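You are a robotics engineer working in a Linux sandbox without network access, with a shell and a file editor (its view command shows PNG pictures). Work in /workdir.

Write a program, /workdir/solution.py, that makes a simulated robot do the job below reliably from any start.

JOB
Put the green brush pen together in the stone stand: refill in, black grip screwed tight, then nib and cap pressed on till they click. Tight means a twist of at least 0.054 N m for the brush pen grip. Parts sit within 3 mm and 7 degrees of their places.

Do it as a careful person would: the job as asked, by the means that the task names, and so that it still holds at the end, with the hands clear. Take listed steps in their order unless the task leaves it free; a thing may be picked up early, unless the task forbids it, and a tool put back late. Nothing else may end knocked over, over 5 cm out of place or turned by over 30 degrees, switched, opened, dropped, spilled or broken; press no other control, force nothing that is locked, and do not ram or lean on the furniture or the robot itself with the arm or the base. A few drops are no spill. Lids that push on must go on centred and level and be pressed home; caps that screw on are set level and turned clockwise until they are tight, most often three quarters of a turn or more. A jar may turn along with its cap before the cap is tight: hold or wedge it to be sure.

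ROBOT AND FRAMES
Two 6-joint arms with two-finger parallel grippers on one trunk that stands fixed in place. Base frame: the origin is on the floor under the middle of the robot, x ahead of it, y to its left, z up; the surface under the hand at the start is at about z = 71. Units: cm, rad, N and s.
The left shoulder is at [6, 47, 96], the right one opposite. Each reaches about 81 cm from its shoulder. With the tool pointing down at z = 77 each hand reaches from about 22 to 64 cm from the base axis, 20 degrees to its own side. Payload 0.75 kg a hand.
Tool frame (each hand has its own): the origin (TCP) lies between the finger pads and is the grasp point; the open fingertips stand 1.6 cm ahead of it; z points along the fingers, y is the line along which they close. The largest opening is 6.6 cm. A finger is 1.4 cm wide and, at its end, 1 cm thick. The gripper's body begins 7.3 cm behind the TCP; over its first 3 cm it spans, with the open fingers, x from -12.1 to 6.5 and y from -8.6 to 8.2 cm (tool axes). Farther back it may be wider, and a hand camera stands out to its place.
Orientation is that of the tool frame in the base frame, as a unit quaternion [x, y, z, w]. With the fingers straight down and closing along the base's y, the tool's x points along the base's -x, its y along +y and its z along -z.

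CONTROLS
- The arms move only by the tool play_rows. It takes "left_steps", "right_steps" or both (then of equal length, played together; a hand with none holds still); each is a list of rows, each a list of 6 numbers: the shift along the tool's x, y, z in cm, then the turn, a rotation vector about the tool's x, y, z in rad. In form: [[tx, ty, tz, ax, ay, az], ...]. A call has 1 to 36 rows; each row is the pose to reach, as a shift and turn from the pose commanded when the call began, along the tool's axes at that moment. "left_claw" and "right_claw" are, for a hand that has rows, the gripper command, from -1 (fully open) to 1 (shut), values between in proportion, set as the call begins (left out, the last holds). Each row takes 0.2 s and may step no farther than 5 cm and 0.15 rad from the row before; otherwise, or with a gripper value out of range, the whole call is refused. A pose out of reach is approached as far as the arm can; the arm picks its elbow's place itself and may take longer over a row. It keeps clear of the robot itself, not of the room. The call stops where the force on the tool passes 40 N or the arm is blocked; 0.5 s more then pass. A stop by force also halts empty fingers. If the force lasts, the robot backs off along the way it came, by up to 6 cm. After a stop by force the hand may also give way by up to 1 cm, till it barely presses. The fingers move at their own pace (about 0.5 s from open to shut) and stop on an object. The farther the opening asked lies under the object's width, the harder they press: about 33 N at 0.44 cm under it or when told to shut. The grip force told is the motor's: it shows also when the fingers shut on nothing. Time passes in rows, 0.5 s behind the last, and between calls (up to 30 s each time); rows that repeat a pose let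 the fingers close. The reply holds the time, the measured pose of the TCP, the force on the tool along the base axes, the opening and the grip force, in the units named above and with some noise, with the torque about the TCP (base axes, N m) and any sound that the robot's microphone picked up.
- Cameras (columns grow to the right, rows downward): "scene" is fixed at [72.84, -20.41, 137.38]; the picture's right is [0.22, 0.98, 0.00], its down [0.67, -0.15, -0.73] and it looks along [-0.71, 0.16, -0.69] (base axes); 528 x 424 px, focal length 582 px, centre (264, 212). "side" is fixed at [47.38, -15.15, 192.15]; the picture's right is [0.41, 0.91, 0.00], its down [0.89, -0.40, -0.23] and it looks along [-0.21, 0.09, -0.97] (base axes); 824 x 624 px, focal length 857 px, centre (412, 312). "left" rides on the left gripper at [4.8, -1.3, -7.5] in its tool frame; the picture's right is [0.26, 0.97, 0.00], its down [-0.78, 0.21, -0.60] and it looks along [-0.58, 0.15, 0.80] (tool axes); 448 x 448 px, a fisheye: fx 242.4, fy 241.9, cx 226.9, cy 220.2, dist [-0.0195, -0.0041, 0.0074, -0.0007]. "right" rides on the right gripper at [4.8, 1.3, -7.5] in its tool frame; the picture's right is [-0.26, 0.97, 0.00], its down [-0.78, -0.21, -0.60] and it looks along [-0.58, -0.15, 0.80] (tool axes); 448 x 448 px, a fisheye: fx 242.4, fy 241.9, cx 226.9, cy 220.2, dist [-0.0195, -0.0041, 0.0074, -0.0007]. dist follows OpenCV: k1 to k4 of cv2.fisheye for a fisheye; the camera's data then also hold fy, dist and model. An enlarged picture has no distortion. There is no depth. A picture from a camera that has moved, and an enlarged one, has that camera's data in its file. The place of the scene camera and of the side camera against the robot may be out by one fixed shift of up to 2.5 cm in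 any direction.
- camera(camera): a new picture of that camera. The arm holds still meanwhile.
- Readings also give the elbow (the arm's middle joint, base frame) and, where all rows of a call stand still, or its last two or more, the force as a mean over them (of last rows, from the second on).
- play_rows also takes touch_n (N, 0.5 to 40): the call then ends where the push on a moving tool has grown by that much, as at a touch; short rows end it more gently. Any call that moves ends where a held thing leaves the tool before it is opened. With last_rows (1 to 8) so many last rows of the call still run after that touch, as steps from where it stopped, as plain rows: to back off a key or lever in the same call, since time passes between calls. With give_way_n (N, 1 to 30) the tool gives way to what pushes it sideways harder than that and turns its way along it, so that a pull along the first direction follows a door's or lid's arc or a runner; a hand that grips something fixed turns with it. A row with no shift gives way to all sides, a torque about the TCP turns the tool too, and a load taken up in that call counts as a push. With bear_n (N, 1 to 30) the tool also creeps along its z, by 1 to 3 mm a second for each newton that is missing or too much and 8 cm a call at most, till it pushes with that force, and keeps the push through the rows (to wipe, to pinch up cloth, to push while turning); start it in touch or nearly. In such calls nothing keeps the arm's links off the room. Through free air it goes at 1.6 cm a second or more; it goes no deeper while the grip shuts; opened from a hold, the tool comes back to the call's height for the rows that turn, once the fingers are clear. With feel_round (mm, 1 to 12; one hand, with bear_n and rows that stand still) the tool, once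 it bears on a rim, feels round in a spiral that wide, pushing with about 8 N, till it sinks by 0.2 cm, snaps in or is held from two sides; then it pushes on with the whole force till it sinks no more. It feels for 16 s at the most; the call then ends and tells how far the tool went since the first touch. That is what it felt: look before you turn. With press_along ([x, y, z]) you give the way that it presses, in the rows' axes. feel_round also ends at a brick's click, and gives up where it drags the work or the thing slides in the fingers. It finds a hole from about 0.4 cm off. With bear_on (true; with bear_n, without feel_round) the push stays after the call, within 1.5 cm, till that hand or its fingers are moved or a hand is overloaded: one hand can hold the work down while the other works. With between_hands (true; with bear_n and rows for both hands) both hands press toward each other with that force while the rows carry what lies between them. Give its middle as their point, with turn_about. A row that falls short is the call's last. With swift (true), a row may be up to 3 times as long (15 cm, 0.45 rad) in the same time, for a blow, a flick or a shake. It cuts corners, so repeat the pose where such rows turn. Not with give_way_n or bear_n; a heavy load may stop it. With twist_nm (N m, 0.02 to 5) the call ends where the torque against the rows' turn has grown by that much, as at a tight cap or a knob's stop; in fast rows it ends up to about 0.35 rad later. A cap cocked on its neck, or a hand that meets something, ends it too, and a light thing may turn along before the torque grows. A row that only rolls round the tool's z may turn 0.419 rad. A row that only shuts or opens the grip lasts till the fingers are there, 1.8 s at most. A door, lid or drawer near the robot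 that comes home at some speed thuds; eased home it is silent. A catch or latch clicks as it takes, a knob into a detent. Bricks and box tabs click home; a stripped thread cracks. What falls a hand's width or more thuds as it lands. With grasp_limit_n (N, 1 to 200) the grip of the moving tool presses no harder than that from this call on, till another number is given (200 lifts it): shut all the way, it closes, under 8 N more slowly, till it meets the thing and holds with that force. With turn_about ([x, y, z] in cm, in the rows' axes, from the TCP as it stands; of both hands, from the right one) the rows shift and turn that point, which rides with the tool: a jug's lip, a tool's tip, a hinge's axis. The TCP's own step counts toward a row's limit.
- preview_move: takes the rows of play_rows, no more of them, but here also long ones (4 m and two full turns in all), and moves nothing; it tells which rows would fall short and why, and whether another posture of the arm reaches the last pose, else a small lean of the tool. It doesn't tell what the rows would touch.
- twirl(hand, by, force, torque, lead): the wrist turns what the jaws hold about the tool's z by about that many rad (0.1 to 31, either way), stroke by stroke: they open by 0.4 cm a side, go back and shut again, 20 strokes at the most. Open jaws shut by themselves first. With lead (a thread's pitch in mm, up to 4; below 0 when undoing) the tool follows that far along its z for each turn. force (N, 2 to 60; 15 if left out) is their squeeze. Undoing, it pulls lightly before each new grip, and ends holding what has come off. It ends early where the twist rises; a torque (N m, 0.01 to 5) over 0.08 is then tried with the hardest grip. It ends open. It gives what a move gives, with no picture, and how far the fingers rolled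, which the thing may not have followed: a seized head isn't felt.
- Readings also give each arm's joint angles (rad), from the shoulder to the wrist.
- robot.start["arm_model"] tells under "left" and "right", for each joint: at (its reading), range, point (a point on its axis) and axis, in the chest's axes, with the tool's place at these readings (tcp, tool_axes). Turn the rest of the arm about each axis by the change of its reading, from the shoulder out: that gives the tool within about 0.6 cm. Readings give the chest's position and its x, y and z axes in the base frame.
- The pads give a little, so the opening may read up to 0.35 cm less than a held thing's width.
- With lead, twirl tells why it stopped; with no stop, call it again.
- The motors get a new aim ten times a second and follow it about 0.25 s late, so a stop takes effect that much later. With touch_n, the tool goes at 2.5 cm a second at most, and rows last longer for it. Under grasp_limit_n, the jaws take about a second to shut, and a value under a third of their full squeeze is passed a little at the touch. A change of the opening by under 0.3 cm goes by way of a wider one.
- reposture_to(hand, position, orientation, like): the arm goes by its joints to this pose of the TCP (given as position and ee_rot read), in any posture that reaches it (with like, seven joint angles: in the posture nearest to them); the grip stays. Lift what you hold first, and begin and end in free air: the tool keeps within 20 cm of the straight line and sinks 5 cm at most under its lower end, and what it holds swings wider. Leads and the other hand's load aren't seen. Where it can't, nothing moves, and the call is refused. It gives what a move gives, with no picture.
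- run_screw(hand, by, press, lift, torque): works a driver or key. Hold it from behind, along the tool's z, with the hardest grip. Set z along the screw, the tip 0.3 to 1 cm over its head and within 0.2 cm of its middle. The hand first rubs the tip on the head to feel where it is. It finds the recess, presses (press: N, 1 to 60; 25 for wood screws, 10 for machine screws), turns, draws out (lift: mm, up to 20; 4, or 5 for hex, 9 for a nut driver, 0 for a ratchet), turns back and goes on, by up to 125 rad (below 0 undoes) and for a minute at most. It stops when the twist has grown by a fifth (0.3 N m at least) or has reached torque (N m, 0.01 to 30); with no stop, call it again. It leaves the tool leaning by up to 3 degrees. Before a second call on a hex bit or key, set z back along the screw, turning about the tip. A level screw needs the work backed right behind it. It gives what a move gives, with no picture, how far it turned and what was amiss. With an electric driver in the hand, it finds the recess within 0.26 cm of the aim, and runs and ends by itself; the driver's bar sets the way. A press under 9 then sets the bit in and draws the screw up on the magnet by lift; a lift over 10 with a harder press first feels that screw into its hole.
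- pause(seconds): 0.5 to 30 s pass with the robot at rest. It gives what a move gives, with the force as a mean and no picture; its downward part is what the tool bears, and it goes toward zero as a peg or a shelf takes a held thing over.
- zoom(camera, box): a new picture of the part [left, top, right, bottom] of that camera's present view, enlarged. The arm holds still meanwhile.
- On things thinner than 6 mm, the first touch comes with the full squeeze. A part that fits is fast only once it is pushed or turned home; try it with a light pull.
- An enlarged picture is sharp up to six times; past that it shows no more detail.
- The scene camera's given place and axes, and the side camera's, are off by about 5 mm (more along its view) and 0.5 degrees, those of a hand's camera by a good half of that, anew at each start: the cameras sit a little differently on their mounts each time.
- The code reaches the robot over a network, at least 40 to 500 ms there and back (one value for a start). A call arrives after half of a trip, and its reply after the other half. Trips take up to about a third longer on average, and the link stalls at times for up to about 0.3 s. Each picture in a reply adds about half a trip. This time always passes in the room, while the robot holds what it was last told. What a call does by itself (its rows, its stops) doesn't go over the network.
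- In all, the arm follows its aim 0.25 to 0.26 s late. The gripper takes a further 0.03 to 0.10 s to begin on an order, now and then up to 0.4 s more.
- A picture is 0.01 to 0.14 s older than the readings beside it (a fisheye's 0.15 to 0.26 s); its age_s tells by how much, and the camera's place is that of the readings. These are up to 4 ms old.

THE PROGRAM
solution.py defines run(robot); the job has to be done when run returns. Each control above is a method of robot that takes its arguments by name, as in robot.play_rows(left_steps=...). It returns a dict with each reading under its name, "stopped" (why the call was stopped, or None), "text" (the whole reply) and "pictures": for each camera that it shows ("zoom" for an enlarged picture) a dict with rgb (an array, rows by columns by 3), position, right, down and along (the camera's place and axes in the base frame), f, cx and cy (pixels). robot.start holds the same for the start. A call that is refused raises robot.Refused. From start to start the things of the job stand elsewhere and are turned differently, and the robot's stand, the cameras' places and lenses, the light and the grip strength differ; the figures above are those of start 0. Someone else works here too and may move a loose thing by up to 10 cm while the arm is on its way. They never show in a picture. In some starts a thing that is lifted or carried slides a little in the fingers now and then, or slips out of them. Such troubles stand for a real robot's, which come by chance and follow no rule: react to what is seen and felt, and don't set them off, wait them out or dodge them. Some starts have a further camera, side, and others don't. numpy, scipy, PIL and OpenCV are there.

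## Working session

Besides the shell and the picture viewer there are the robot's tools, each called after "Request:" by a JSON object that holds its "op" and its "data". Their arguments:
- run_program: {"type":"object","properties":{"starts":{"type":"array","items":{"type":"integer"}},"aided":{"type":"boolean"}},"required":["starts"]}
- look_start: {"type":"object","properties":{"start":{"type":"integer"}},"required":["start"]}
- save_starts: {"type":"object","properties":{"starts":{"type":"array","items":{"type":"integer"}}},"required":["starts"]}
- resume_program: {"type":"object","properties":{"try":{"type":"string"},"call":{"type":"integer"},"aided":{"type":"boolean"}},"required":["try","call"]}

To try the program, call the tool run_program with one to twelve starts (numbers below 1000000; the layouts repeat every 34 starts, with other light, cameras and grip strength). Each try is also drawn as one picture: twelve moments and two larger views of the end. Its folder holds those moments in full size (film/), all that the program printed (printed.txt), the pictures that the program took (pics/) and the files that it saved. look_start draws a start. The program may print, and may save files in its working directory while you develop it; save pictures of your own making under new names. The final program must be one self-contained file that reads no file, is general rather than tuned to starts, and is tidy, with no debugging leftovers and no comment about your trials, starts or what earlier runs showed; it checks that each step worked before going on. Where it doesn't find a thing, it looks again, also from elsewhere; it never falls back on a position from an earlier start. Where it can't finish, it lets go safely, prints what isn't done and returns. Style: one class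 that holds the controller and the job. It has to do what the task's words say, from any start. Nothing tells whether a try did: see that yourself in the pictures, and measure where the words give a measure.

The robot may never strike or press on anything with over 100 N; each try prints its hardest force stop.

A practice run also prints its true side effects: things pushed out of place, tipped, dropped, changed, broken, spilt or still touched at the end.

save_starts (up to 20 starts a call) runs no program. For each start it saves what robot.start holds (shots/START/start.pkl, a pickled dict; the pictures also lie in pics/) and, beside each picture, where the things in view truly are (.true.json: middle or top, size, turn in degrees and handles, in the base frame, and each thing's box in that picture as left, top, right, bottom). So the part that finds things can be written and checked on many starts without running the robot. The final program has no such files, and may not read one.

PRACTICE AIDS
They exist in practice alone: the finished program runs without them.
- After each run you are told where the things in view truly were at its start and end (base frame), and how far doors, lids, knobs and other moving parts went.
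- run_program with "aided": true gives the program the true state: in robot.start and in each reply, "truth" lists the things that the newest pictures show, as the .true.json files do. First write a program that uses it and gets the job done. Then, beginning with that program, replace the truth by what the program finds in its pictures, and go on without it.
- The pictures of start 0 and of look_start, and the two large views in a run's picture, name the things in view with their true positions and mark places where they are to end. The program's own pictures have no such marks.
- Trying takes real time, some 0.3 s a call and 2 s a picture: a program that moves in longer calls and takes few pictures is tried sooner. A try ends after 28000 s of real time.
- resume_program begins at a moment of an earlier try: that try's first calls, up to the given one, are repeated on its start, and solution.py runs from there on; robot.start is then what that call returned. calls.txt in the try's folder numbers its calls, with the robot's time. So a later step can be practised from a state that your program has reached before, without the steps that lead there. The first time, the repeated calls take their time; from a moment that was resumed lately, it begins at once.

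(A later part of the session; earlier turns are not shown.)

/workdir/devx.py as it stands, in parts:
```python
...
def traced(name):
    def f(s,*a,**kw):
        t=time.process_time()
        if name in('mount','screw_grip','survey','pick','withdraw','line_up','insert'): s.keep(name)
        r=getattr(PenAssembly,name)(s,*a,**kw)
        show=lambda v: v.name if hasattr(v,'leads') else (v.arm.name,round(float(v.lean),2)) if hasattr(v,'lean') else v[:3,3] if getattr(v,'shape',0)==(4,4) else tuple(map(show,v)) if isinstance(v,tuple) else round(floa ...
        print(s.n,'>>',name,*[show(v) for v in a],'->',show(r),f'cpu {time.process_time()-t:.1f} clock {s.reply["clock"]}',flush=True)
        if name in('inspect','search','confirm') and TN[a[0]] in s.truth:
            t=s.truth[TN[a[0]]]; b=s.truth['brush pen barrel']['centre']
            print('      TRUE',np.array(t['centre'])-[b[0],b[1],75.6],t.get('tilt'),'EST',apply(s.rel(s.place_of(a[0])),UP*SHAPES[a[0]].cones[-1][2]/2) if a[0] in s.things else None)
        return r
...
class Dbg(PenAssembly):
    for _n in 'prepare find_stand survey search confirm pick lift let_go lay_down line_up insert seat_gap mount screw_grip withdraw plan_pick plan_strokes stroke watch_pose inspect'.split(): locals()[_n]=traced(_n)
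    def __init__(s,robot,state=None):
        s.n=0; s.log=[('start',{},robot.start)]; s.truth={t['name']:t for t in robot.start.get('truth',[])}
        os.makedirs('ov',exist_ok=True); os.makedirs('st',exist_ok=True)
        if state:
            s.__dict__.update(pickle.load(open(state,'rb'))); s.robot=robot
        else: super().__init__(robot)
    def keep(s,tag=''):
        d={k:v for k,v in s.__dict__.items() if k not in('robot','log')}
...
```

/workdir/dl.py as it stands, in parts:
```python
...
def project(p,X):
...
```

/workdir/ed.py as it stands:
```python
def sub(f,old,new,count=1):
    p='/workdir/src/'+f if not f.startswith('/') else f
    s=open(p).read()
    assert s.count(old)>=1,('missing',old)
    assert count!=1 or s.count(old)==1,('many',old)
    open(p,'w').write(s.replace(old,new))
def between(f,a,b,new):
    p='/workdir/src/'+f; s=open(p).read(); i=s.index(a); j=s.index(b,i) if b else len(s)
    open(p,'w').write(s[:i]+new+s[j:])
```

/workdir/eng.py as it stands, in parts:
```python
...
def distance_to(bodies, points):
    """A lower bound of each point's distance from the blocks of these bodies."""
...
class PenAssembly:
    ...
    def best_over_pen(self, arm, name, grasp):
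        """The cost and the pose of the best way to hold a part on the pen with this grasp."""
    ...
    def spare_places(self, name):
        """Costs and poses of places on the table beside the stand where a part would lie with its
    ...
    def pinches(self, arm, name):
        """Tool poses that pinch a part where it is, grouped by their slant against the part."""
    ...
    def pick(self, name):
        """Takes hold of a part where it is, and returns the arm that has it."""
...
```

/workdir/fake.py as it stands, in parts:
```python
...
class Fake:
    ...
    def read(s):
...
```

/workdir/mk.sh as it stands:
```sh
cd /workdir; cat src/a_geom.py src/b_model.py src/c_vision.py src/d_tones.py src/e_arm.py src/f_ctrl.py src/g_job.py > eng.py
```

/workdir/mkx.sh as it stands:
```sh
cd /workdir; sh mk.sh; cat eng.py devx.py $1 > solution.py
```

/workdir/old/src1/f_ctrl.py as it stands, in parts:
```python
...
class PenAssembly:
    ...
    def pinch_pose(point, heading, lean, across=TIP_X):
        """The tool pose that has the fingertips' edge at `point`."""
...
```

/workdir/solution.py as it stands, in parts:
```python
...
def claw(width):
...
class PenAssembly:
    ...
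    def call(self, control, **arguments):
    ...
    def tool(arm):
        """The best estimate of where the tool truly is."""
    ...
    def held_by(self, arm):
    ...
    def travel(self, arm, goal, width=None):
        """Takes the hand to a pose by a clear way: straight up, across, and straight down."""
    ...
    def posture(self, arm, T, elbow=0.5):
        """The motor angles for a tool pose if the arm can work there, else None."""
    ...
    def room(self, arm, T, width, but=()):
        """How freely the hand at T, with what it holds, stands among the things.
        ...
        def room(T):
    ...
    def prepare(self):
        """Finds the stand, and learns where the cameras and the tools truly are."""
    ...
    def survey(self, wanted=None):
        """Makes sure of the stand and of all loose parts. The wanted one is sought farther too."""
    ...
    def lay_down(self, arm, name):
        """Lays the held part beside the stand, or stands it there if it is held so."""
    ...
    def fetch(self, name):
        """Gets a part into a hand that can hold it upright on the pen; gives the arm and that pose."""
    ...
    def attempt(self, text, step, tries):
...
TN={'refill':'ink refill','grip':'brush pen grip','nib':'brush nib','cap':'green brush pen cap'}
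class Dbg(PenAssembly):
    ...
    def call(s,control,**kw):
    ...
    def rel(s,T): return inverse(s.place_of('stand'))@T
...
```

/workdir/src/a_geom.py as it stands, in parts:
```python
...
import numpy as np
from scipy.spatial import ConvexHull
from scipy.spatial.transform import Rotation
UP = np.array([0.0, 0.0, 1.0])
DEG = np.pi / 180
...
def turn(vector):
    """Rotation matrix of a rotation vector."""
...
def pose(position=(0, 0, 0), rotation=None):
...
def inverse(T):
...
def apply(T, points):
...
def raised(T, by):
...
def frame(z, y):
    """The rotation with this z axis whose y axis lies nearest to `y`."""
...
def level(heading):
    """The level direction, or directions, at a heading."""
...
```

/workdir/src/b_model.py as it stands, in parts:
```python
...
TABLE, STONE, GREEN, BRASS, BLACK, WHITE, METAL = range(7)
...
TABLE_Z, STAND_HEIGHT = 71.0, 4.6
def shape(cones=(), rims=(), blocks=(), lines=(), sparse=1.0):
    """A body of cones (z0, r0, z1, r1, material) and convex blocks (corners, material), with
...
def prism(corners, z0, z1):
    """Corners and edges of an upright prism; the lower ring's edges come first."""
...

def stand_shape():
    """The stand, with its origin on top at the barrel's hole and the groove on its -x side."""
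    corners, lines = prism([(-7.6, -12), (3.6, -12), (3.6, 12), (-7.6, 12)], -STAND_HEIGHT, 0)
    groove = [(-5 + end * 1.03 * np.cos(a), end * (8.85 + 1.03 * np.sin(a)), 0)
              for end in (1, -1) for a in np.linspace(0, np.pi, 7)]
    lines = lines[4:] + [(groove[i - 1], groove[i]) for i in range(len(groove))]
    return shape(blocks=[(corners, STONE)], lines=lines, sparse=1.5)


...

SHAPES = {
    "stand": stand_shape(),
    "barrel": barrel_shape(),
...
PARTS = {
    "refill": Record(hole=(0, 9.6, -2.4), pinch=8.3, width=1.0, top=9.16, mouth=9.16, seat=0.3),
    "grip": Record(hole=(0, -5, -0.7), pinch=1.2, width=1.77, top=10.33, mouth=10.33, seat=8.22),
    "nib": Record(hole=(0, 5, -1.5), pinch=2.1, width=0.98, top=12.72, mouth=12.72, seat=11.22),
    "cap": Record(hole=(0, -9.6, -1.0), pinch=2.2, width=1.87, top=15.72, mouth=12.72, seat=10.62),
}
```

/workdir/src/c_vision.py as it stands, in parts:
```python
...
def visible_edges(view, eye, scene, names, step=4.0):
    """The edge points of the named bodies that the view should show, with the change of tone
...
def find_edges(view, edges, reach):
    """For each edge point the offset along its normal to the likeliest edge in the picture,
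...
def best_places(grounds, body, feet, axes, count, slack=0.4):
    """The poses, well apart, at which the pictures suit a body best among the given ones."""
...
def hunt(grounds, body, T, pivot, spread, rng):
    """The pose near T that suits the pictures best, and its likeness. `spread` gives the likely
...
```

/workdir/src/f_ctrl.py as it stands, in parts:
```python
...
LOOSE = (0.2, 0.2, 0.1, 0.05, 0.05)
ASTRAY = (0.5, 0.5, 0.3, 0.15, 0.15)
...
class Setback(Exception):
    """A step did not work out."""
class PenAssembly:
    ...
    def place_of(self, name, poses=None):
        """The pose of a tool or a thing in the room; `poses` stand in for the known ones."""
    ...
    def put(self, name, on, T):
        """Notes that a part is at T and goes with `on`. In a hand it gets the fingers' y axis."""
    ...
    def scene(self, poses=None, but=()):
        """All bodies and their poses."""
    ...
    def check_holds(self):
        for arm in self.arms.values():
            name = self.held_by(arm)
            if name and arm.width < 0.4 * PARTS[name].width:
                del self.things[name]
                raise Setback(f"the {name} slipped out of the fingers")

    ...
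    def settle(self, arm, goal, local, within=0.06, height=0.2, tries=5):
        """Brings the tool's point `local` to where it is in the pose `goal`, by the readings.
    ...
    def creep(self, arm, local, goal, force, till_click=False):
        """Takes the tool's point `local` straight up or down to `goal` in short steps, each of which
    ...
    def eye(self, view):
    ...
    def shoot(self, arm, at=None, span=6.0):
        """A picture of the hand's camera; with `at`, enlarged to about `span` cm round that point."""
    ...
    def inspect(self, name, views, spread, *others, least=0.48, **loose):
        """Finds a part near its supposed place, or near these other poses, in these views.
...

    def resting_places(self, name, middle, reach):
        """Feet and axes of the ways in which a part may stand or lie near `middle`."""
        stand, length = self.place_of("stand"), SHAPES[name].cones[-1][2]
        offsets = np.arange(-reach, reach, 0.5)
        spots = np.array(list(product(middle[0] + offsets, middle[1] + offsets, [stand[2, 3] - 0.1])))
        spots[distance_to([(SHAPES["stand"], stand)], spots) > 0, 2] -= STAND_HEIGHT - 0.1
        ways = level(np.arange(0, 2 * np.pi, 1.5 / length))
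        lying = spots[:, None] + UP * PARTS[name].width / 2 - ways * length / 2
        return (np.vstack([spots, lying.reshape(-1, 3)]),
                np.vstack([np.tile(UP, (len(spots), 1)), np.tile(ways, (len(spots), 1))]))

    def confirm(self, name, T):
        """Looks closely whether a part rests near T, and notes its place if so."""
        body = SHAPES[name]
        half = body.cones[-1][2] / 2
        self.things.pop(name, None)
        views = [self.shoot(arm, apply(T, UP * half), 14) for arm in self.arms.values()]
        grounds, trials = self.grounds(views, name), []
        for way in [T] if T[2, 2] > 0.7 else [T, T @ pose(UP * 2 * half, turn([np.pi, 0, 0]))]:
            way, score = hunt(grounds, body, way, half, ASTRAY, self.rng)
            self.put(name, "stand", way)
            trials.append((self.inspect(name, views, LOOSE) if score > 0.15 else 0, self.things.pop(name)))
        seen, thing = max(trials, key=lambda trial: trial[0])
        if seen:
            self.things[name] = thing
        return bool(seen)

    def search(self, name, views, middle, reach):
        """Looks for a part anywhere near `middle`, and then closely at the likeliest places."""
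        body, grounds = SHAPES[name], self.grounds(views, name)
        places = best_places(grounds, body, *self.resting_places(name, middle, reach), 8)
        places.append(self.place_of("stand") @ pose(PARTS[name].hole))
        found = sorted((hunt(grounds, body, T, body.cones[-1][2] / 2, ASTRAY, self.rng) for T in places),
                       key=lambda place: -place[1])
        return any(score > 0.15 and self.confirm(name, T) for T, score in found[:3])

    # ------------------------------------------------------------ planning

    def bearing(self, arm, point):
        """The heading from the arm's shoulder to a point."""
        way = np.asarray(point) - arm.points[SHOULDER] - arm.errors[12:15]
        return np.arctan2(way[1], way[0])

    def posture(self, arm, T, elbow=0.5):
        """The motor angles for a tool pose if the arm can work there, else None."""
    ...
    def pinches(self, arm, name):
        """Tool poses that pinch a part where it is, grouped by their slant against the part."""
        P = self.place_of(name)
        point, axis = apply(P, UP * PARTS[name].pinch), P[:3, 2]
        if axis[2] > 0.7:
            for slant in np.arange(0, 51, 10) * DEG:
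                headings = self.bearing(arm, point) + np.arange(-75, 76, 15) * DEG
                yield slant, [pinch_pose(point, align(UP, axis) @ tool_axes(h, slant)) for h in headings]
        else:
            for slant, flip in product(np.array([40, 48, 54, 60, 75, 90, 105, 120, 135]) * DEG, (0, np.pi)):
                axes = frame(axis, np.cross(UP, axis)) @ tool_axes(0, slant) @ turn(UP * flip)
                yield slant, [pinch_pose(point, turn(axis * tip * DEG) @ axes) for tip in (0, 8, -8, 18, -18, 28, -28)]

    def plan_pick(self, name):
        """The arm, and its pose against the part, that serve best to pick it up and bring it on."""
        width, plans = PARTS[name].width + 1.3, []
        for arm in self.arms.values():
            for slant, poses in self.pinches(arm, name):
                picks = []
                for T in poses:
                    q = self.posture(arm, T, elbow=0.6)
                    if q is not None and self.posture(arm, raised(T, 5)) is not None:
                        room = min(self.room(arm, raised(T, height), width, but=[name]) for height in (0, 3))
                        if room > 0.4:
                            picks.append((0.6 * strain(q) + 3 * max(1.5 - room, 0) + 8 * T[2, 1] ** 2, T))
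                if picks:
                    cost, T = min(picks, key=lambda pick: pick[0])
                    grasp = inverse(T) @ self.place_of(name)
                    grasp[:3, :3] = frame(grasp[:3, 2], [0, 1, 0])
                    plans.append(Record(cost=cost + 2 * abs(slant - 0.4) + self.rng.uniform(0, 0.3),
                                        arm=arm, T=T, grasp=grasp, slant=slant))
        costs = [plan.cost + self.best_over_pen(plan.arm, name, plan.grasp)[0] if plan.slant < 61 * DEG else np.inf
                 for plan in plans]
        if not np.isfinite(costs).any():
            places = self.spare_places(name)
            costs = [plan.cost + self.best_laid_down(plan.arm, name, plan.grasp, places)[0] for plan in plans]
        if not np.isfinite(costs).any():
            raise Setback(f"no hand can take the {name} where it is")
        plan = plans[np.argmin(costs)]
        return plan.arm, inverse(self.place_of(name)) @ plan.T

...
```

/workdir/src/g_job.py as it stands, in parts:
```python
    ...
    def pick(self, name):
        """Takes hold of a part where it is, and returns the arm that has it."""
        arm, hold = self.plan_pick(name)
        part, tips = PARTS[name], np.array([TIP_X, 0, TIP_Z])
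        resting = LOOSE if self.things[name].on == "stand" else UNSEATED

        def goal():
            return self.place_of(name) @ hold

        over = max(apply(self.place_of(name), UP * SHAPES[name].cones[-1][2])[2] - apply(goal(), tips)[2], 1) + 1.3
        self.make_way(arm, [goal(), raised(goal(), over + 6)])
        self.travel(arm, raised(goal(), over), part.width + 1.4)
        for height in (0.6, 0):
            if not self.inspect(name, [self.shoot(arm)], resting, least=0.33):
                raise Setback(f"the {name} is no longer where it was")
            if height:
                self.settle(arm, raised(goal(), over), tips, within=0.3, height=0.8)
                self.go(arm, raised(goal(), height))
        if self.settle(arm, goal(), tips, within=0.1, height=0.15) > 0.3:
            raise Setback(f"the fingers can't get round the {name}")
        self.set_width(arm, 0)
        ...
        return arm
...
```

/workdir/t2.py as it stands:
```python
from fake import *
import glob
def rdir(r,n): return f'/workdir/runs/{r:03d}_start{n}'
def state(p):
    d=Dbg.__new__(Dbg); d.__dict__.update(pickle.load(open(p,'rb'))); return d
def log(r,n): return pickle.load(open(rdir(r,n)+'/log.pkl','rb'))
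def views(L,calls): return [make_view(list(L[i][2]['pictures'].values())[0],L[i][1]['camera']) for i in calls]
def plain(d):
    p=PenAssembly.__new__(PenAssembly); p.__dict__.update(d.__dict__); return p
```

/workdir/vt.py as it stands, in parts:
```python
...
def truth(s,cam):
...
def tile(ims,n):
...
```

```bash
cd /workdir; cp -r src old/src_026; cat > e4.py <<'EOF'
from ed import *
sub('f_ctrl.py','''                yield slant, [pinch_pose(point, turn(axis * tip * DEG) @ axes) for tip in (0, 8, -8, 18, -18, 28, -28)]''',
'''                tips = np.array([0, 5, -5, 10, -10]) * DEG * PARTS[name].width
                yield slant, [pinch_pose(point, turn(axis * tip) @ axes) for tip in tips]''')
sub('g_job.py','''        if self.settle(arm, goal(), tips, within=0.1, height=0.15) > 0.3:
''','''        if self.place_of(name)[2, 2] < 0.7:
            self.creep(arm, tips, apply(goal(), tips), 1.5)
        elif self.settle(arm, goal(), tips, within=0.1, height=0.15) > 0.3:
''')
sub('b_model.py','''def stand_shape():
    """The stand, with its origin on top at the barrel's hole and the groove on its -x side."""
    corners, lines = prism([(-7.6, -12), (3.6, -12), (3.6, 12), (-7.6, 12)], -STAND_HEIGHT, 0)
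    groove = [(-5 + end * 1.03 * np.cos(a), end * (8.85 + 1.03 * np.sin(a)), 0)
              for end in (1, -1) for a in np.linspace(0, np.pi, 7)]
    lines = lines[4:] + [(groove[i - 1], groove[i]) for i in range(len(groove))]
    return shape(blocks=[(corners, STONE)], lines=lines, sparse=1.5)
''','''def stand_frame():
    """Corners and edges of the stand, with its origin on top at the barrel's hole and the groove
    on its -x side. The first four edges lie in the shade at its foot."""
    corners, lines = prism([(-7.6, -12), (3.6, -12), (3.6, 12), (-7.6, 12)], -STAND_HEIGHT, 0)
    groove = [(-5 + end * 1.03 * np.cos(a), end * (8.85 + 1.03 * np.sin(a)), 0)
              for end in (1, -1) for a in np.linspace(0, np.pi, 7)]
    return corners, lines + [(groove[i - 1], groove[i]) for i in range(len(groove))]
''')
sub('b_model.py','''SHAPES = {
    "stand": stand_shape(),''','''STAND_CORNERS, STAND_EDGES = stand_frame()
SHAPES = {
    "stand": shape(blocks=[(STAND_CORNERS, STONE)], lines=STAND_EDGES[4:], sparse=1.5),''')
sub('a_geom.py','from scipy.spatial import ConvexHull','from scipy.spatial import ConvexHull, KDTree')
between('f_ctrl.py','    def resting_places(','    # ------------------------------------------------------------ planning','''    def resting_places(self, name, middle, reach):
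        """Feet and axes of the ways in which a part may stand, and of those in which it may lie, near `middle`."""
        stand, length = self.place_of("stand"), SHAPES[name].cones[-1][2]
        offsets = np.arange(-reach, reach, 0.5)
        spots = np.array(list(product(middle[0] + offsets, middle[1] + offsets, [stand[2, 3] - 0.1])))
        spots[distance_to([(SHAPES["stand"], stand)], spots) > 0, 2] -= STAND_HEIGHT - 0.1
        ways = level(np.arange(0, 2 * np.pi, 1.5 / length))
        lying = spots[:, None] + UP * PARTS[name].width / 2 - ways * length / 2
        return (spots, np.tile(UP, (len(spots), 1))), (lying.reshape(-1, 3), np.tile(ways, (len(spots), 1)))

    def own_share(self, name, views):
        """The share of a part's edges that are seen, less those that might be the stand's."""
        lines = apply(self.place_of("stand"), np.vstack([np.linspace(a, b, 200) for a, b in STAND_EDGES]))
        seen = []
        for view in views:
            edges = visible_edges(view, self.eye(view), self.scene(), [name])
            if len(edges.owner):
                at, weight = find_edges(view, edges, 2)
                away = KDTree(project(view, apply(inverse(self.eye(view)), lines))).query(edges.pixels)[0]
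                seen += list((weight > 0.3) & (np.abs(at) < 1.2) & (away > 4))
        return sum(seen) / max(len(seen), 1)

    def confirm(self, name, *places):
        """Looks closely whether a part rests near one of these poses, and notes the likeliest."""
        body, best, found = SHAPES[name], 0.33, None
        half = body.cones[-1][2] / 2
        self.things.pop(name, None)
        for T in places:
            views = [self.shoot(arm, apply(T, UP * half), 14) for arm in self.arms.values()]
            grounds = self.grounds(views, name)
            for way in [T] if T[2, 2] > 0.7 else [T, T @ pose(UP * 2 * half, turn([np.pi, 0, 0]))]:
                way, score = hunt(grounds, body, way, half, ASTRAY, self.rng)
                self.put(name, "stand", way)
                seen = score > 0.15 and self.inspect(name, views, LOOSE) and self.own_share(name, views)
                thing = self.things.pop(name)
                if seen > best:
                    best, found = seen, thing
            if best > 0.6:
                break
        if found:
            self.things[name] = found

    def search(self, name, views, middle, reach):
        """Looks for a part anywhere near `middle`, and then closely at the likeliest places."""
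        body, grounds = SHAPES[name], self.grounds(views, name)

        def likeliest(places, count):
            found = [hunt(grounds, body, T, body.cones[-1][2] / 2, ASTRAY, self.rng) for T in places]
            return [T for T, score in sorted(found, key=lambda place: -place[1])[:count] if score > 0.15]

        standing, lying = self.resting_places(name, middle, reach)
        self.confirm(name, *likeliest([self.place_of("stand") @ pose(PARTS[name].hole)], 1),
                     *likeliest(best_places(grounds, body, *standing, 4), 2),
                     *likeliest(best_places(grounds, body, *lying, 8), 4))

''')
EOF
python e4.py; sh mk.sh; grep -n "self.search\|self.confirm" src/*.py; ls runs/*/log.pkl; ls runs/026_start2074/st | sort -n | tr '\n' ' ' | cut -c1-300; cat xd.py; sed -i "s/ watch_pose inspect'/ watch_pose inspect own_share'/" devx.py; sed -i "s/if name in('inspect','search','confirm') and/if name in('own_share','inspect','search','confirm') and/" devx.py
```

```text
src/f_ctrl.py:462:        self.confirm(name, *likeliest([self.place_of("stand") @ pose(PARTS[name].hole)], 1),
src/g_job.py:61:                self.confirm(name, T)
src/g_job.py:65:                self.search(name, views, stand[:3, 3], 20)
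src/g_job.py:73:            self.search(wanted, views, point, 16)
runs/005_start3/log.pkl
runs/006_start11/log.pkl
runs/007_start11/log.pkl
runs/008_start11/log.pkl
runs/009_start11/log.pkl
runs/010_start6/log.pkl
runs/011_start6/log.pkl
runs/012_start6/log.pkl
runs/013_start6/log.pkl
runs/014_start6/log.pkl
6.pkl 8.pkl 10.pkl 12.pkl 12mount.pkl 12survey.pkl 16.pkl 18.pkl 20.pkl 20pick.pkl 23.pkl 26.pkl 46mount.pkl 46survey.pkl 50.pkl 52.pkl 54.pkl 56.pkl 56pick.pkl 59.pkl 62.pkl 69mount.pkl 69survey.pkl 73.pkl 75.pkl 77.pkl 77pick.pkl 80.pkl 82.pkl 91mount.pkl 91survey.pkl 95.pkl 97.pkl 97pick.pkl 107m
def run(robot):
    out=sys.stdout
    Dbg(robot).all(True)
    sys.stdout.close(); sys.stdout=out
    L=open('dbg.txt').read().split('\n'); print(sum('Setback' in l for l in L),'setbacks;',L[-2][:150])
```

```bash
cd /workdir; sed -n '/^def project/,/^def /p' src/c_vision.py; cat > xr.py <<'EOF'
def run(robot):
    out=sys.stdout; S=int(os.getcwd().split('start')[-1]); g=np.random.default_rng(S); sys.stdout=open('dbg.txt','w')
    s=Dbg(robot); s.log=type('L',(),{'append':lambda *a:None})(); res=[]
    try:
        s.prepare()
        for name in [['refill','refill','nib','cap'],['refill','grip','refill','nib']][S%2]:
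            def get():
                s.survey(name); s.fetch(name)
            if not s.held_by(s.arms['left'])==name and not s.held_by(s.arms['right'])==name:
                if not s.attempt('first '+name,get,2): res.append(name+':nofirst'); continue
            arm=s.arms[s.things[name].on]; foot=s.place_of(name)[:3,3]; T=s.tool(arm); st=s.place_of('stand')
            for k in range(30):
                want=apply(st,[g.uniform(-5,3),g.uniform(-10,10),g.uniform(1,5)]); G=pose(T[:3,3]+want-foot,T[:3,:3])
                if s.posture(arm,G) is not None and s.room(arm,G,3)>1.3: break
            s.travel(arm,G); print(s.n,'## DROP',name,s.rel(s.place_of(name))[:3,3])
            s.call('play_rows',**{arm.name+'_steps':[[0.]*6]*4,arm.name+'_claw':claw(arm.width+1.5)}); del s.things[name]
            r=name+':'
            for k in range(3):
                try:
                    s.survey(name); t=s.truth[TN[name]]; b=s.truth['brush pen barrel']['centre']; tr=np.array(t['centre'])-[b[0],b[1],75.6]
                    e=np.linalg.norm(apply(s.rel(s.place_of(name)),UP*SHAPES[name].cones[-1][2]/2)-tr)
                    r+=f"[{tr[0]:.0f},{tr[1]:.0f},{tr[2]:.1f}/{t.get('tilt')} e{e:.1f}]"
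                    s.fetch(name); r+='OK'; break
                except Setback as why: print('Setback',why); r+=str(why)[-22:]+';'
            res.append(r); print('## RES',r,flush=True)
            if r.endswith('OK') and name!='refill' or r.endswith('OK') and S%2:
                arm=s.arms[s.things[name].on]; s.attempt('lay',lambda:s.lay_down(arm,name),1)
            for a in s.arms.values():
                if s.held_by(a) and len(res)>=2: s.attempt('lay',lambda:s.lay_down(a,s.held_by(a)),1)
    except Exception: traceback.print_exc(file=sys.stdout); res.append('CRASH')
    sys.stdout.close(); sys.stdout=out; print(' | '.join(res))
EOF
sh mkx.sh xr.py; python -c "import ast;ast.parse(open('solution.py').read())"; cat fk.sh; (timeout 500 sh fk.sh 1 2>&1 | tail -5)
```

```text
def project(view, points):
    """Pixels of points that are given in the camera's frame."""
    xy, z = points[..., :2], points[..., 2:]
    if view.dist is None:
        return view.centre + view.focal * xy / np.maximum(z, 1e-3)
    r = np.linalg.norm(xy, axis=-1, keepdims=True) + 1e-9
    theta = np.arctan2(r, z)
    bent = theta * np.polyval(np.r_[view.dist[::-1], 1], theta ** 2)
    return view.centre + view.focal * xy * bent / r


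def rays(view, pixels):
cd /workdir; sh mk.sh; export OMP_NUM_THREADS=1 OPENBLAS_NUM_THREADS=1
echo $@ | tr ' ' '\n' | xargs -P 2 -I{} sh -c 'python fake.py {} > /tmp/fk/{}.txt 2>&1'
for n in $@; do echo "== $n"; grep -h "Setback\|FAKE [^p]\|^END\|Error\|File\|Not done\|plan_" /tmp/fk/$n.txt | cut -c1-230 | awk '!s[$0]++' | head -${MAXL:-24}; done
58 >> plan_pick grip -> ('left', array([-1.21,  0.87,  1.18])) cpu 4.9 clock 101.8
FAKE laid grip [43.08 13.76 71.62] [-0.07  1.    0.01]
Setback in screwing the grip tight: no hand can take the grip where it is
Not done: screwing the grip tight, pressing the nib on, pressing the cap on
END {'refill': ('barrel', array([0. , 0. , 0.3])), 'grip': ('stand', array([ 9.45,  5.93, -3.71])), 'nib': ('stand', array([ 0. ,  5. , -1.5])), 'cap': ('stand', array([ 0. , -9.6, -1. ]))} calls 55 pics 62 clock 164 real 256
```

```bash
cd /workdir; grep -v "^      left\|^      right" /tmp/fk/1.txt | sed -n '/>> mount refill/,$p' | cut -c1-170 | head -50; sed -n '/__main__/,$p' fake.py
```

```text
52 >> mount refill -> None cpu 63.8 clock 92.6
53 l mv 9 by [-10.74  14.91   6.14] miss [-0.  0.  0.] dq [0 0 0 0 0 0] F [] w 6.6
54 r mv 17 by [-8.58  5.23 11.07] miss [-0.01 -0.02 -0.03] dq [ 0 -1  2  0 -2  0] F [] w 6.6
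56 see ok l.sta=107/114 l.bar=49/52 l.nib=31/32 l.cap=21/21 l.ref=12/14 l.gri=35/35 0.2s
56 see ok r.sta=122/127 r.bar=58/61 r.nib=30/30 r.cap=31/33 r.ref=12/14 r.gri=36/36 0.2s
58 see ok l.sta=234/235 l.bar=124/125 l.cap=67/67 l.ref=35/35 l.gri=115/115 r.sta=321/322 r.bar=156/156 r.nib=66/66 r.cap=43/47 r.ref=5/5 r.gri=116/116 0.5s
      grip [-5.05 -2.4   0.95] tilt [57.21  2.87]
58 see ok l.sta=234/235 l.bar=124/125 l.cap=67/67 l.ref=35/35 l.gri=115/115 r.sta=321/322 r.bar=156/156 r.nib=66/66 r.cap=44/47 r.ref=5/5 r.gri=116/116 1.0s
      grip [-5.05 -2.4   0.95] tilt [57.21  2.86]
58 >> inspect grip .. (0.2, 0.2, 0.1, 0.05, 0.05) -> 1.0 cpu 1.9 clock 101.8
58 >> own_share grip .. -> 0.922 cpu 0.0 clock 101.8
58 see ok l.sta=236/239 l.bar=124/125 l.cap=67/67 l.ref=35/35 l.gri=46/109 r.sta=322/324 r.bar=156/156 r.nib=66/66 r.cap=40/47 r.ref=5/5 r.gri=38/114 0.6s
      grip [-0.75 -2.6   0.84] tilt [-56.7    8.08]
58 see ok l.sta=236/239 l.bar=124/125 l.cap=67/67 l.ref=35/35 l.gri=46/109 r.sta=322/324 r.bar=156/156 r.nib=66/66 r.cap=42/47 r.ref=5/5 r.gri=44/114 1.0s
      grip [-0.75 -2.62  0.83] tilt [-56.66   8.31]
58 >> inspect grip .. (0.2, 0.2, 0.1, 0.05, 0.05) -> 0 cpu 2.2 clock 101.8
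58 >> confirm grip [28.43  2.65 76.56] -> None cpu 7.7 clock 101.8
58 >> survey grip -> None cpu 13.6 clock 101.8
58 >> plan_pick grip -> ('left', array([-1.21,  0.87,  1.18])) cpu 4.9 clock 101.8
59 r mv 2 by [-1.3  -2.71  0.14] miss [-0.05 -0.07 -0.09] dq [0 0 3 1 0 0] F [] w 6.6
60 l mv 15 by [  6.61 -17.1  -13.39] miss [ 0.07  0.05 -0.  ] dq [-2  0  1  0  0  0] F [] w 3.17
61 see ok l.sta=263/263 l.bar=47/50 l.cap=16/17 l.ref=17/18 l.gri=90/90 0.3s
      grip [-5.02 -2.41  0.94] tilt [57.19  3.02]
61 see ok l.sta=263/263 l.bar=47/50 l.cap=16/17 l.ref=17/18 l.gri=90/90 0.6s
      grip [-5.01 -2.41  0.91] tilt [57.19  3.  ]
61 >> inspect grip .. (0.2, 0.2, 0.1, 0.05, 0.05) -> 1.0 cpu 1.2 clock 109.2
62 l mv 3 by [ 0.02 -0.06 -1.75] miss [-0.02 -0.01 -0.  ] dq [ 0  0  0  0  0 -1] F [] w 3.17
63 see ok l.sta=256/256 l.bar=59/61 l.cap=6/6 l.ref=19/21 l.gri=98/98 0.3s
      grip [-5.   -2.4   0.89] tilt [57.21  2.79]
63 see ok l.sta=257/257 l.bar=59/61 l.cap=6/6 l.ref=19/21 l.gri=98/98 0.5s
      grip [-5.   -2.4   0.89] tilt [57.21  2.8 ]
63 >> inspect grip .. (0.2, 0.2, 0.1, 0.05, 0.05) -> 1.0 cpu 1.1 clock 111.8
64 l mv 2 by [ 0.03 -0.   -0.25] miss [-0.  0. -0.] dq [0 0 0 0 1 0] F [] w 3.17
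65 l mv 3 by [ 0.01 -0.01 -0.35] miss [ 0.    0.02 -0.01] dq [ 0  0  0 -1  0  0] F [] w 3.17
FAKE pinch grip [0.14 0.03 1.29]
66 >> pick grip -> left cpu 12.8 clock 118.4
67 l mv 2 by [-0.01  0.01  0.25] miss [ 0.01 -0.01  0.01] dq [ 0  0  0  0 -1  0] F [] w 1.67
68 l mv 1 by [-0.01  0.01  0.14] miss [ 0.   -0.01  0.  ] dq [0 0 0 0 0 0] F [] w 1.67
69 l mv 3 by [-0.05  0.03  2.5 ] miss [-0.    0.02 -0.01] dq [0 0 0 0 0 0] F [] w 1.67
69 >> lift left grip -> None cpu 0.3 clock 125.6
71 l mv 25 by [13.17  9.2  -4.6 ] miss [-0.01 -0.01  0.  ] dq [ 0  0  0  0 -1  0] F [] w 1.67
72 see ok l.sta=44/44 l.nib=45/48 l.gri=73/74 0.2s
73 l mv 4 by [ 0.09  0.02 -2.42] miss [-0.02 -0.01 -0.01] dq [0 0 0 0 0 0] F [] w 1.67
74 l mv 2 by [ 0.02  0.01 -0.25] miss [-0.    0.01  0.  ] dq [0 0 0 0 1 0] F [] w 1.67
75 l mv 4 by [ 0.01 -0.01 -0.5 ] miss [-0.02  0.01 -0.01] dq [0 0 0 1 0 0] F [] w 1.67
76 l mv 1 by [ 0.02 -0.01 -0.13] miss [-0. -0. -0.] dq [0 0 0 0 1 0] F [] w 1.67
FAKE laid grip [43.08 13.76 71.62] [-0.07  1.    0.01]
78 l mv 3 by [-0.06  0.03  3.  ] miss [ 0.01  0.   -0.  ] dq [0 0 0 0 0 1] F [] w 3.27
78 >> let_go left grip stand -> None cpu 0.2 clock 150.2
78 >> lay_down left grip -> None cpu 5.5 clock 150.2
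if __name__=='__main__':
    n=int(sys.argv[1]); os.makedirs(f'/tmp/fk/{n}',exist_ok=True); os.chdir(f'/tmp/fk/{n}'); os.system('rm -rf ov st')
    f=Fake(n); t=time.time(); Dbg(f).all()
    print('END',{k:(v.on,v.at[:3,3]) for k,v in f.w.things.items() if k in PARTS},'calls',f.calls,'pics',f.pics,'clock',round(f.clock),'real',round(time.time()-t))
```

```bash
cd /workdir; grep -v "^      left\|^      right\| see " /tmp/fk/1.txt | sed -n '/^78 >> lay_down/,$p' | cut -c1-150 | head -14; cat > t9.py <<'EOF'
from t2 import *
f=sorted(glob.glob('/tmp/fk/1/st/*pick.pkl'),key=os.path.getmtime)[2]; print(f)
p=plain(state(f)); name='grip'; P=p.place_of(name); print(p.place_of('stand')[:3,3],P[:3,3],P[:3,2])
for arm in p.arms.values():
    for slant,poses in p.pinches(arm,name):
        s=''
        for T in poses:
            q=p.posture(arm,T,elbow=.6); 
            if q is None or p.posture(arm,raised(T,5)) is None: s+=' .'; continue
            s+=' %.1f'%min(p.room(arm,raised(T,h),PARTS[name].width+1.3,but=[name]) for h in (0,3)); G=T
        if s.strip(' .'):
            g=inverse(G)@P; g[:3,:3]=frame(g[:3,2],[0,1,0]); print(arm.name,round(slant/DEG),s,'g02 %.1f'%g[0,2],p.best_over_pen(arm,name,g)[0])
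print([ (round(c,1),P[:2,3].round(0),P[:2,2].round(1)) for c,P in p.spare_places(name)[:6]])
EOF
python t9.py
```

```text
78 >> lay_down left grip -> None cpu 5.5 clock 150.2
79 l mv 23 by [-19.86   7.84  17.78] miss [0.04 0.03 0.01] dq [-2  0  0  0  1 -1] F [] w 6.6
80 r mv 2 by [ 1.37  2.76 -0.02] miss [-0.01 -0.01  0.06] dq [ 0 -2  1  1  0  0] F [] w 6.6
      grip [10.14  6.95 -4.55] tilt [-38.72   4.32]
      grip [10.13  6.91 -4.53] tilt [-38.88   4.8 ]
84 >> inspect grip .. (0.2, 0.2, 0.1, 0.05, 0.05) -> 0.714 cpu 2.0 clock 159.2
84 >> own_share grip .. -> 0.709 cpu 0.0 clock 159.2
84 >> confirm grip [43.58 12.19 70.93] [42.77 11.01 72.07] [42.38 11.02 72.37] [42.74 15.27 71.64] [42.66 15.29 71.6 ] -> None cpu 5.8 clock 159.2
84 >> search grip .. [33.47  5.08 75.6 ] 20 -> None cpu 10.0 clock 159.2
84 >> survey grip -> None cpu 15.1 clock 159.2
Setback in screwing the grip tight: no hand can take the grip where it is
      grip [10.14  6.94 -4.55] tilt [-38.68   4.62]
      grip [10.14  6.91 -4.54] tilt [-38.74   4.74]
88 >> inspect grip .. (0.2, 0.2, 0.1, 0.05, 0.05) -> 0.685 cpu 2.0 clock 159.2
/tmp/fk/1/st/84pick.pkl
[33.47  5.08 75.6 ] [43.57 12.03 71.07] [-0.68  0.08  0.73]
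left 0  -2.3 -2.7 -2.8 -2.1 -2.3 -1.7 -1.8 -1.6 -1.7 -1.7 . g02 -0.0 0.07002536054689606
left 10  . -1.8 -2.3 -2.1 -2.1 -2.1 -2.0 -2.2 -2.3 . . g02 -0.2 0.009297343046868202
left 20  . . . -2.0 -2.1 -2.0 -2.2 -2.3 . . . g02 -0.3 0.41222252900129386
left 30  . . . . . -2.2 . . . . . g02 -0.5 0.8011271273388347
left 40  -0.3 -0.7 . . . -3.8 . . . . . g02 -0.6 1.4289548815724329
left 50  0.3 -1.3 -2.6 . . . . . . . . g02 -0.8 1.9985966264397008
[(np.float64(2.8), array([41., -7.]), array([ 0.1, -1. ])), (np.float64(3.7), array([42., -7.]), array([-0.2, -1. ])), (np.float64(4.3), array([43., 11.]), array([-0.1,  1. ])), (np.float64(4.7), array([42., 17.]), array([-0.2,  1. ])), (np.float64(4.8), array([ 33., -11.]), array([ 0.2, -1. ])), (np.float64(5.4), array([43., 11.]), array([-0.3,  0.9]))]
```

```bash
cd /workdir; cat > e5.py <<'EOF'
from ed import *
between('f_ctrl.py','        def likeliest(places, count):','    # ------------------------------------------------------------ planning','''        def likeliest(places, count):
            found = [hunt(grounds, body, T, body.cones[-1][2] / 2, ASTRAY, self.rng) for T in places]
            return sorted(found, key=lambda place: -place[1])[:count]

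        standing, lying = self.resting_places(name, middle, reach)
        astray = (likeliest(best_places(grounds, body, *standing, 4), 2)
                  + likeliest(best_places(grounds, body, *lying, 8), 4))
        home = likeliest([self.place_of("stand") @ pose(PARTS[name].hole)], 1)
        self.confirm(name, *[T for T, score in home + sorted(astray, key=lambda place: -place[1]) if score > 0.15])

''')
sub('f_ctrl.py','if best > 0.6:','if best > 0.75:')
sub('f_ctrl.py','''            raise Setback(f"no hand can take the {name} where it is")''','''            del self.things[name]
            raise Setback(f"no hand can take the {name} where it seems to be")''')
EOF
python e5.py; sh mk.sh; (timeout 570 sh fk.sh 1 0 2>&1 | tail -24)
```

```text
(no output)
```

```bash
cd /workdir; pkill -f fake.py; for n in 1 0; do grep -h "Setback\|FAKE [^p]\|^END\|Error\|File\|Not done\|plan_\|>> mount\|own_share" /tmp/fk/$n.txt | cut -c1-130 | head -20; tail -2 /tmp/fk/$n.txt | cut -c1-150; done
```

```text
18 >> own_share refill .. -> 0.942 cpu 0.0 clock 25.2
20 >> own_share grip .. -> 0.922 cpu 0.0 clock 25.2
20 >> plan_pick refill -> ('left', array([ 0.1 , -0.  ,  9.78])) cpu 4.9 clock 25.2
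FAKE enters refill off 0.006 tilt 0.3
52 >> mount refill -> None cpu 60.4 clock 92.4
58 >> own_share grip .. -> 0.922 cpu 0.0 clock 101.8
58 >> plan_pick grip -> ('left', array([-1.21,  0.87,  1.18])) cpu 5.0 clock 101.8
FAKE laid grip [43.1  13.74 71.64] [-0.07  1.    0.01]
84 >> own_share grip .. -> 1.0 cpu 0.0 clock 159.2
84 >> plan_pick grip -> ('left', array([ 0.12, -1.2 ,  2.07])) cpu 6.0 clock 159.2
FAKE enters grip off 0.026 tilt 0.4
115 >> mount grip -> None cpu 84.4 clock 225.8
119 >> plan_strokes -> ('left', 0.0) cpu 0.9 clock 238.8
Setback in screwing the grip tight: the grip doesn't get tight
241 >> mount grip -> None cpu 13.5 clock 537.2
243 >> plan_strokes -> ('left', 0.0) cpu 0.8 clock 537.2
Setback in screwing the grip tight: the grip doesn't get tight
335 >> mount grip -> None cpu 13.7 clock 732.8
337 >> plan_strokes -> ('left', 0.0) cpu 0.9 clock 732.8
Setback in screwing the grip tight: the grip doesn't get tight
680 >> stroke ('left', 0.0) 1 31.558 -> (1.0, False) cpu 2.6 clock 1452.4
681 l mv 8 by [-0.01  0.01 -0.  ] miss [0. 0. 0.] dq [ 0  0  0 -1  0  0] F [] w 3.6
18 >> own_share refill .. -> 0.938 cpu 0.0 clock 24.4
20 >> own_share grip .. -> 0.85 cpu 0.0 clock 24.4
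20 >> plan_pick refill -> ('right', array([-0.05, -0.15,  9.78])) cpu 5.3 clock 24.4
FAKE enters refill off 0.005 tilt 0.4
52 >> mount refill -> None cpu 55.8 clock 91.2
58 >> own_share grip .. -> 0.876 cpu 0.0 clock 99.4
58 >> plan_pick grip -> ('right', array([-0.14,  0.07,  2.68])) cpu 3.5 clock 99.4
FAKE enters grip off 0.012 tilt 0.3
88 >> mount grip -> None cpu 45.0 clock 159.2
92 >> plan_strokes -> ('right', 0.0) cpu 1.0 clock 165.8
Setback in screwing the grip tight: the grip doesn't get tight
214 >> mount grip -> None cpu 13.0 clock 464.4
216 >> plan_strokes -> ('right', 0.0) cpu 0.9 clock 464.4
Setback in screwing the grip tight: the grip doesn't get tight
308 >> mount grip -> None cpu 13.5 clock 660.6
310 >> plan_strokes -> ('right', 0.0) cpu 1.0 clock 660.6
Setback in screwing the grip tight: the grip doesn't get tight
402 >> mount grip -> None cpu 13.2 clock 856.8
404 >> plan_strokes -> ('right', 0.0) cpu 1.0 clock 856.8
Setback in screwing the grip tight: the grip doesn't get tight
The grip is in its place.
684 >> mount grip -> None cpu 13.5 clock 1445.4
```

```bash
cd /workdir; sh mkx.sh xr.py; python -c "import ast;ast.parse(open('solution.py').read())"
```

```text
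(no output)
```

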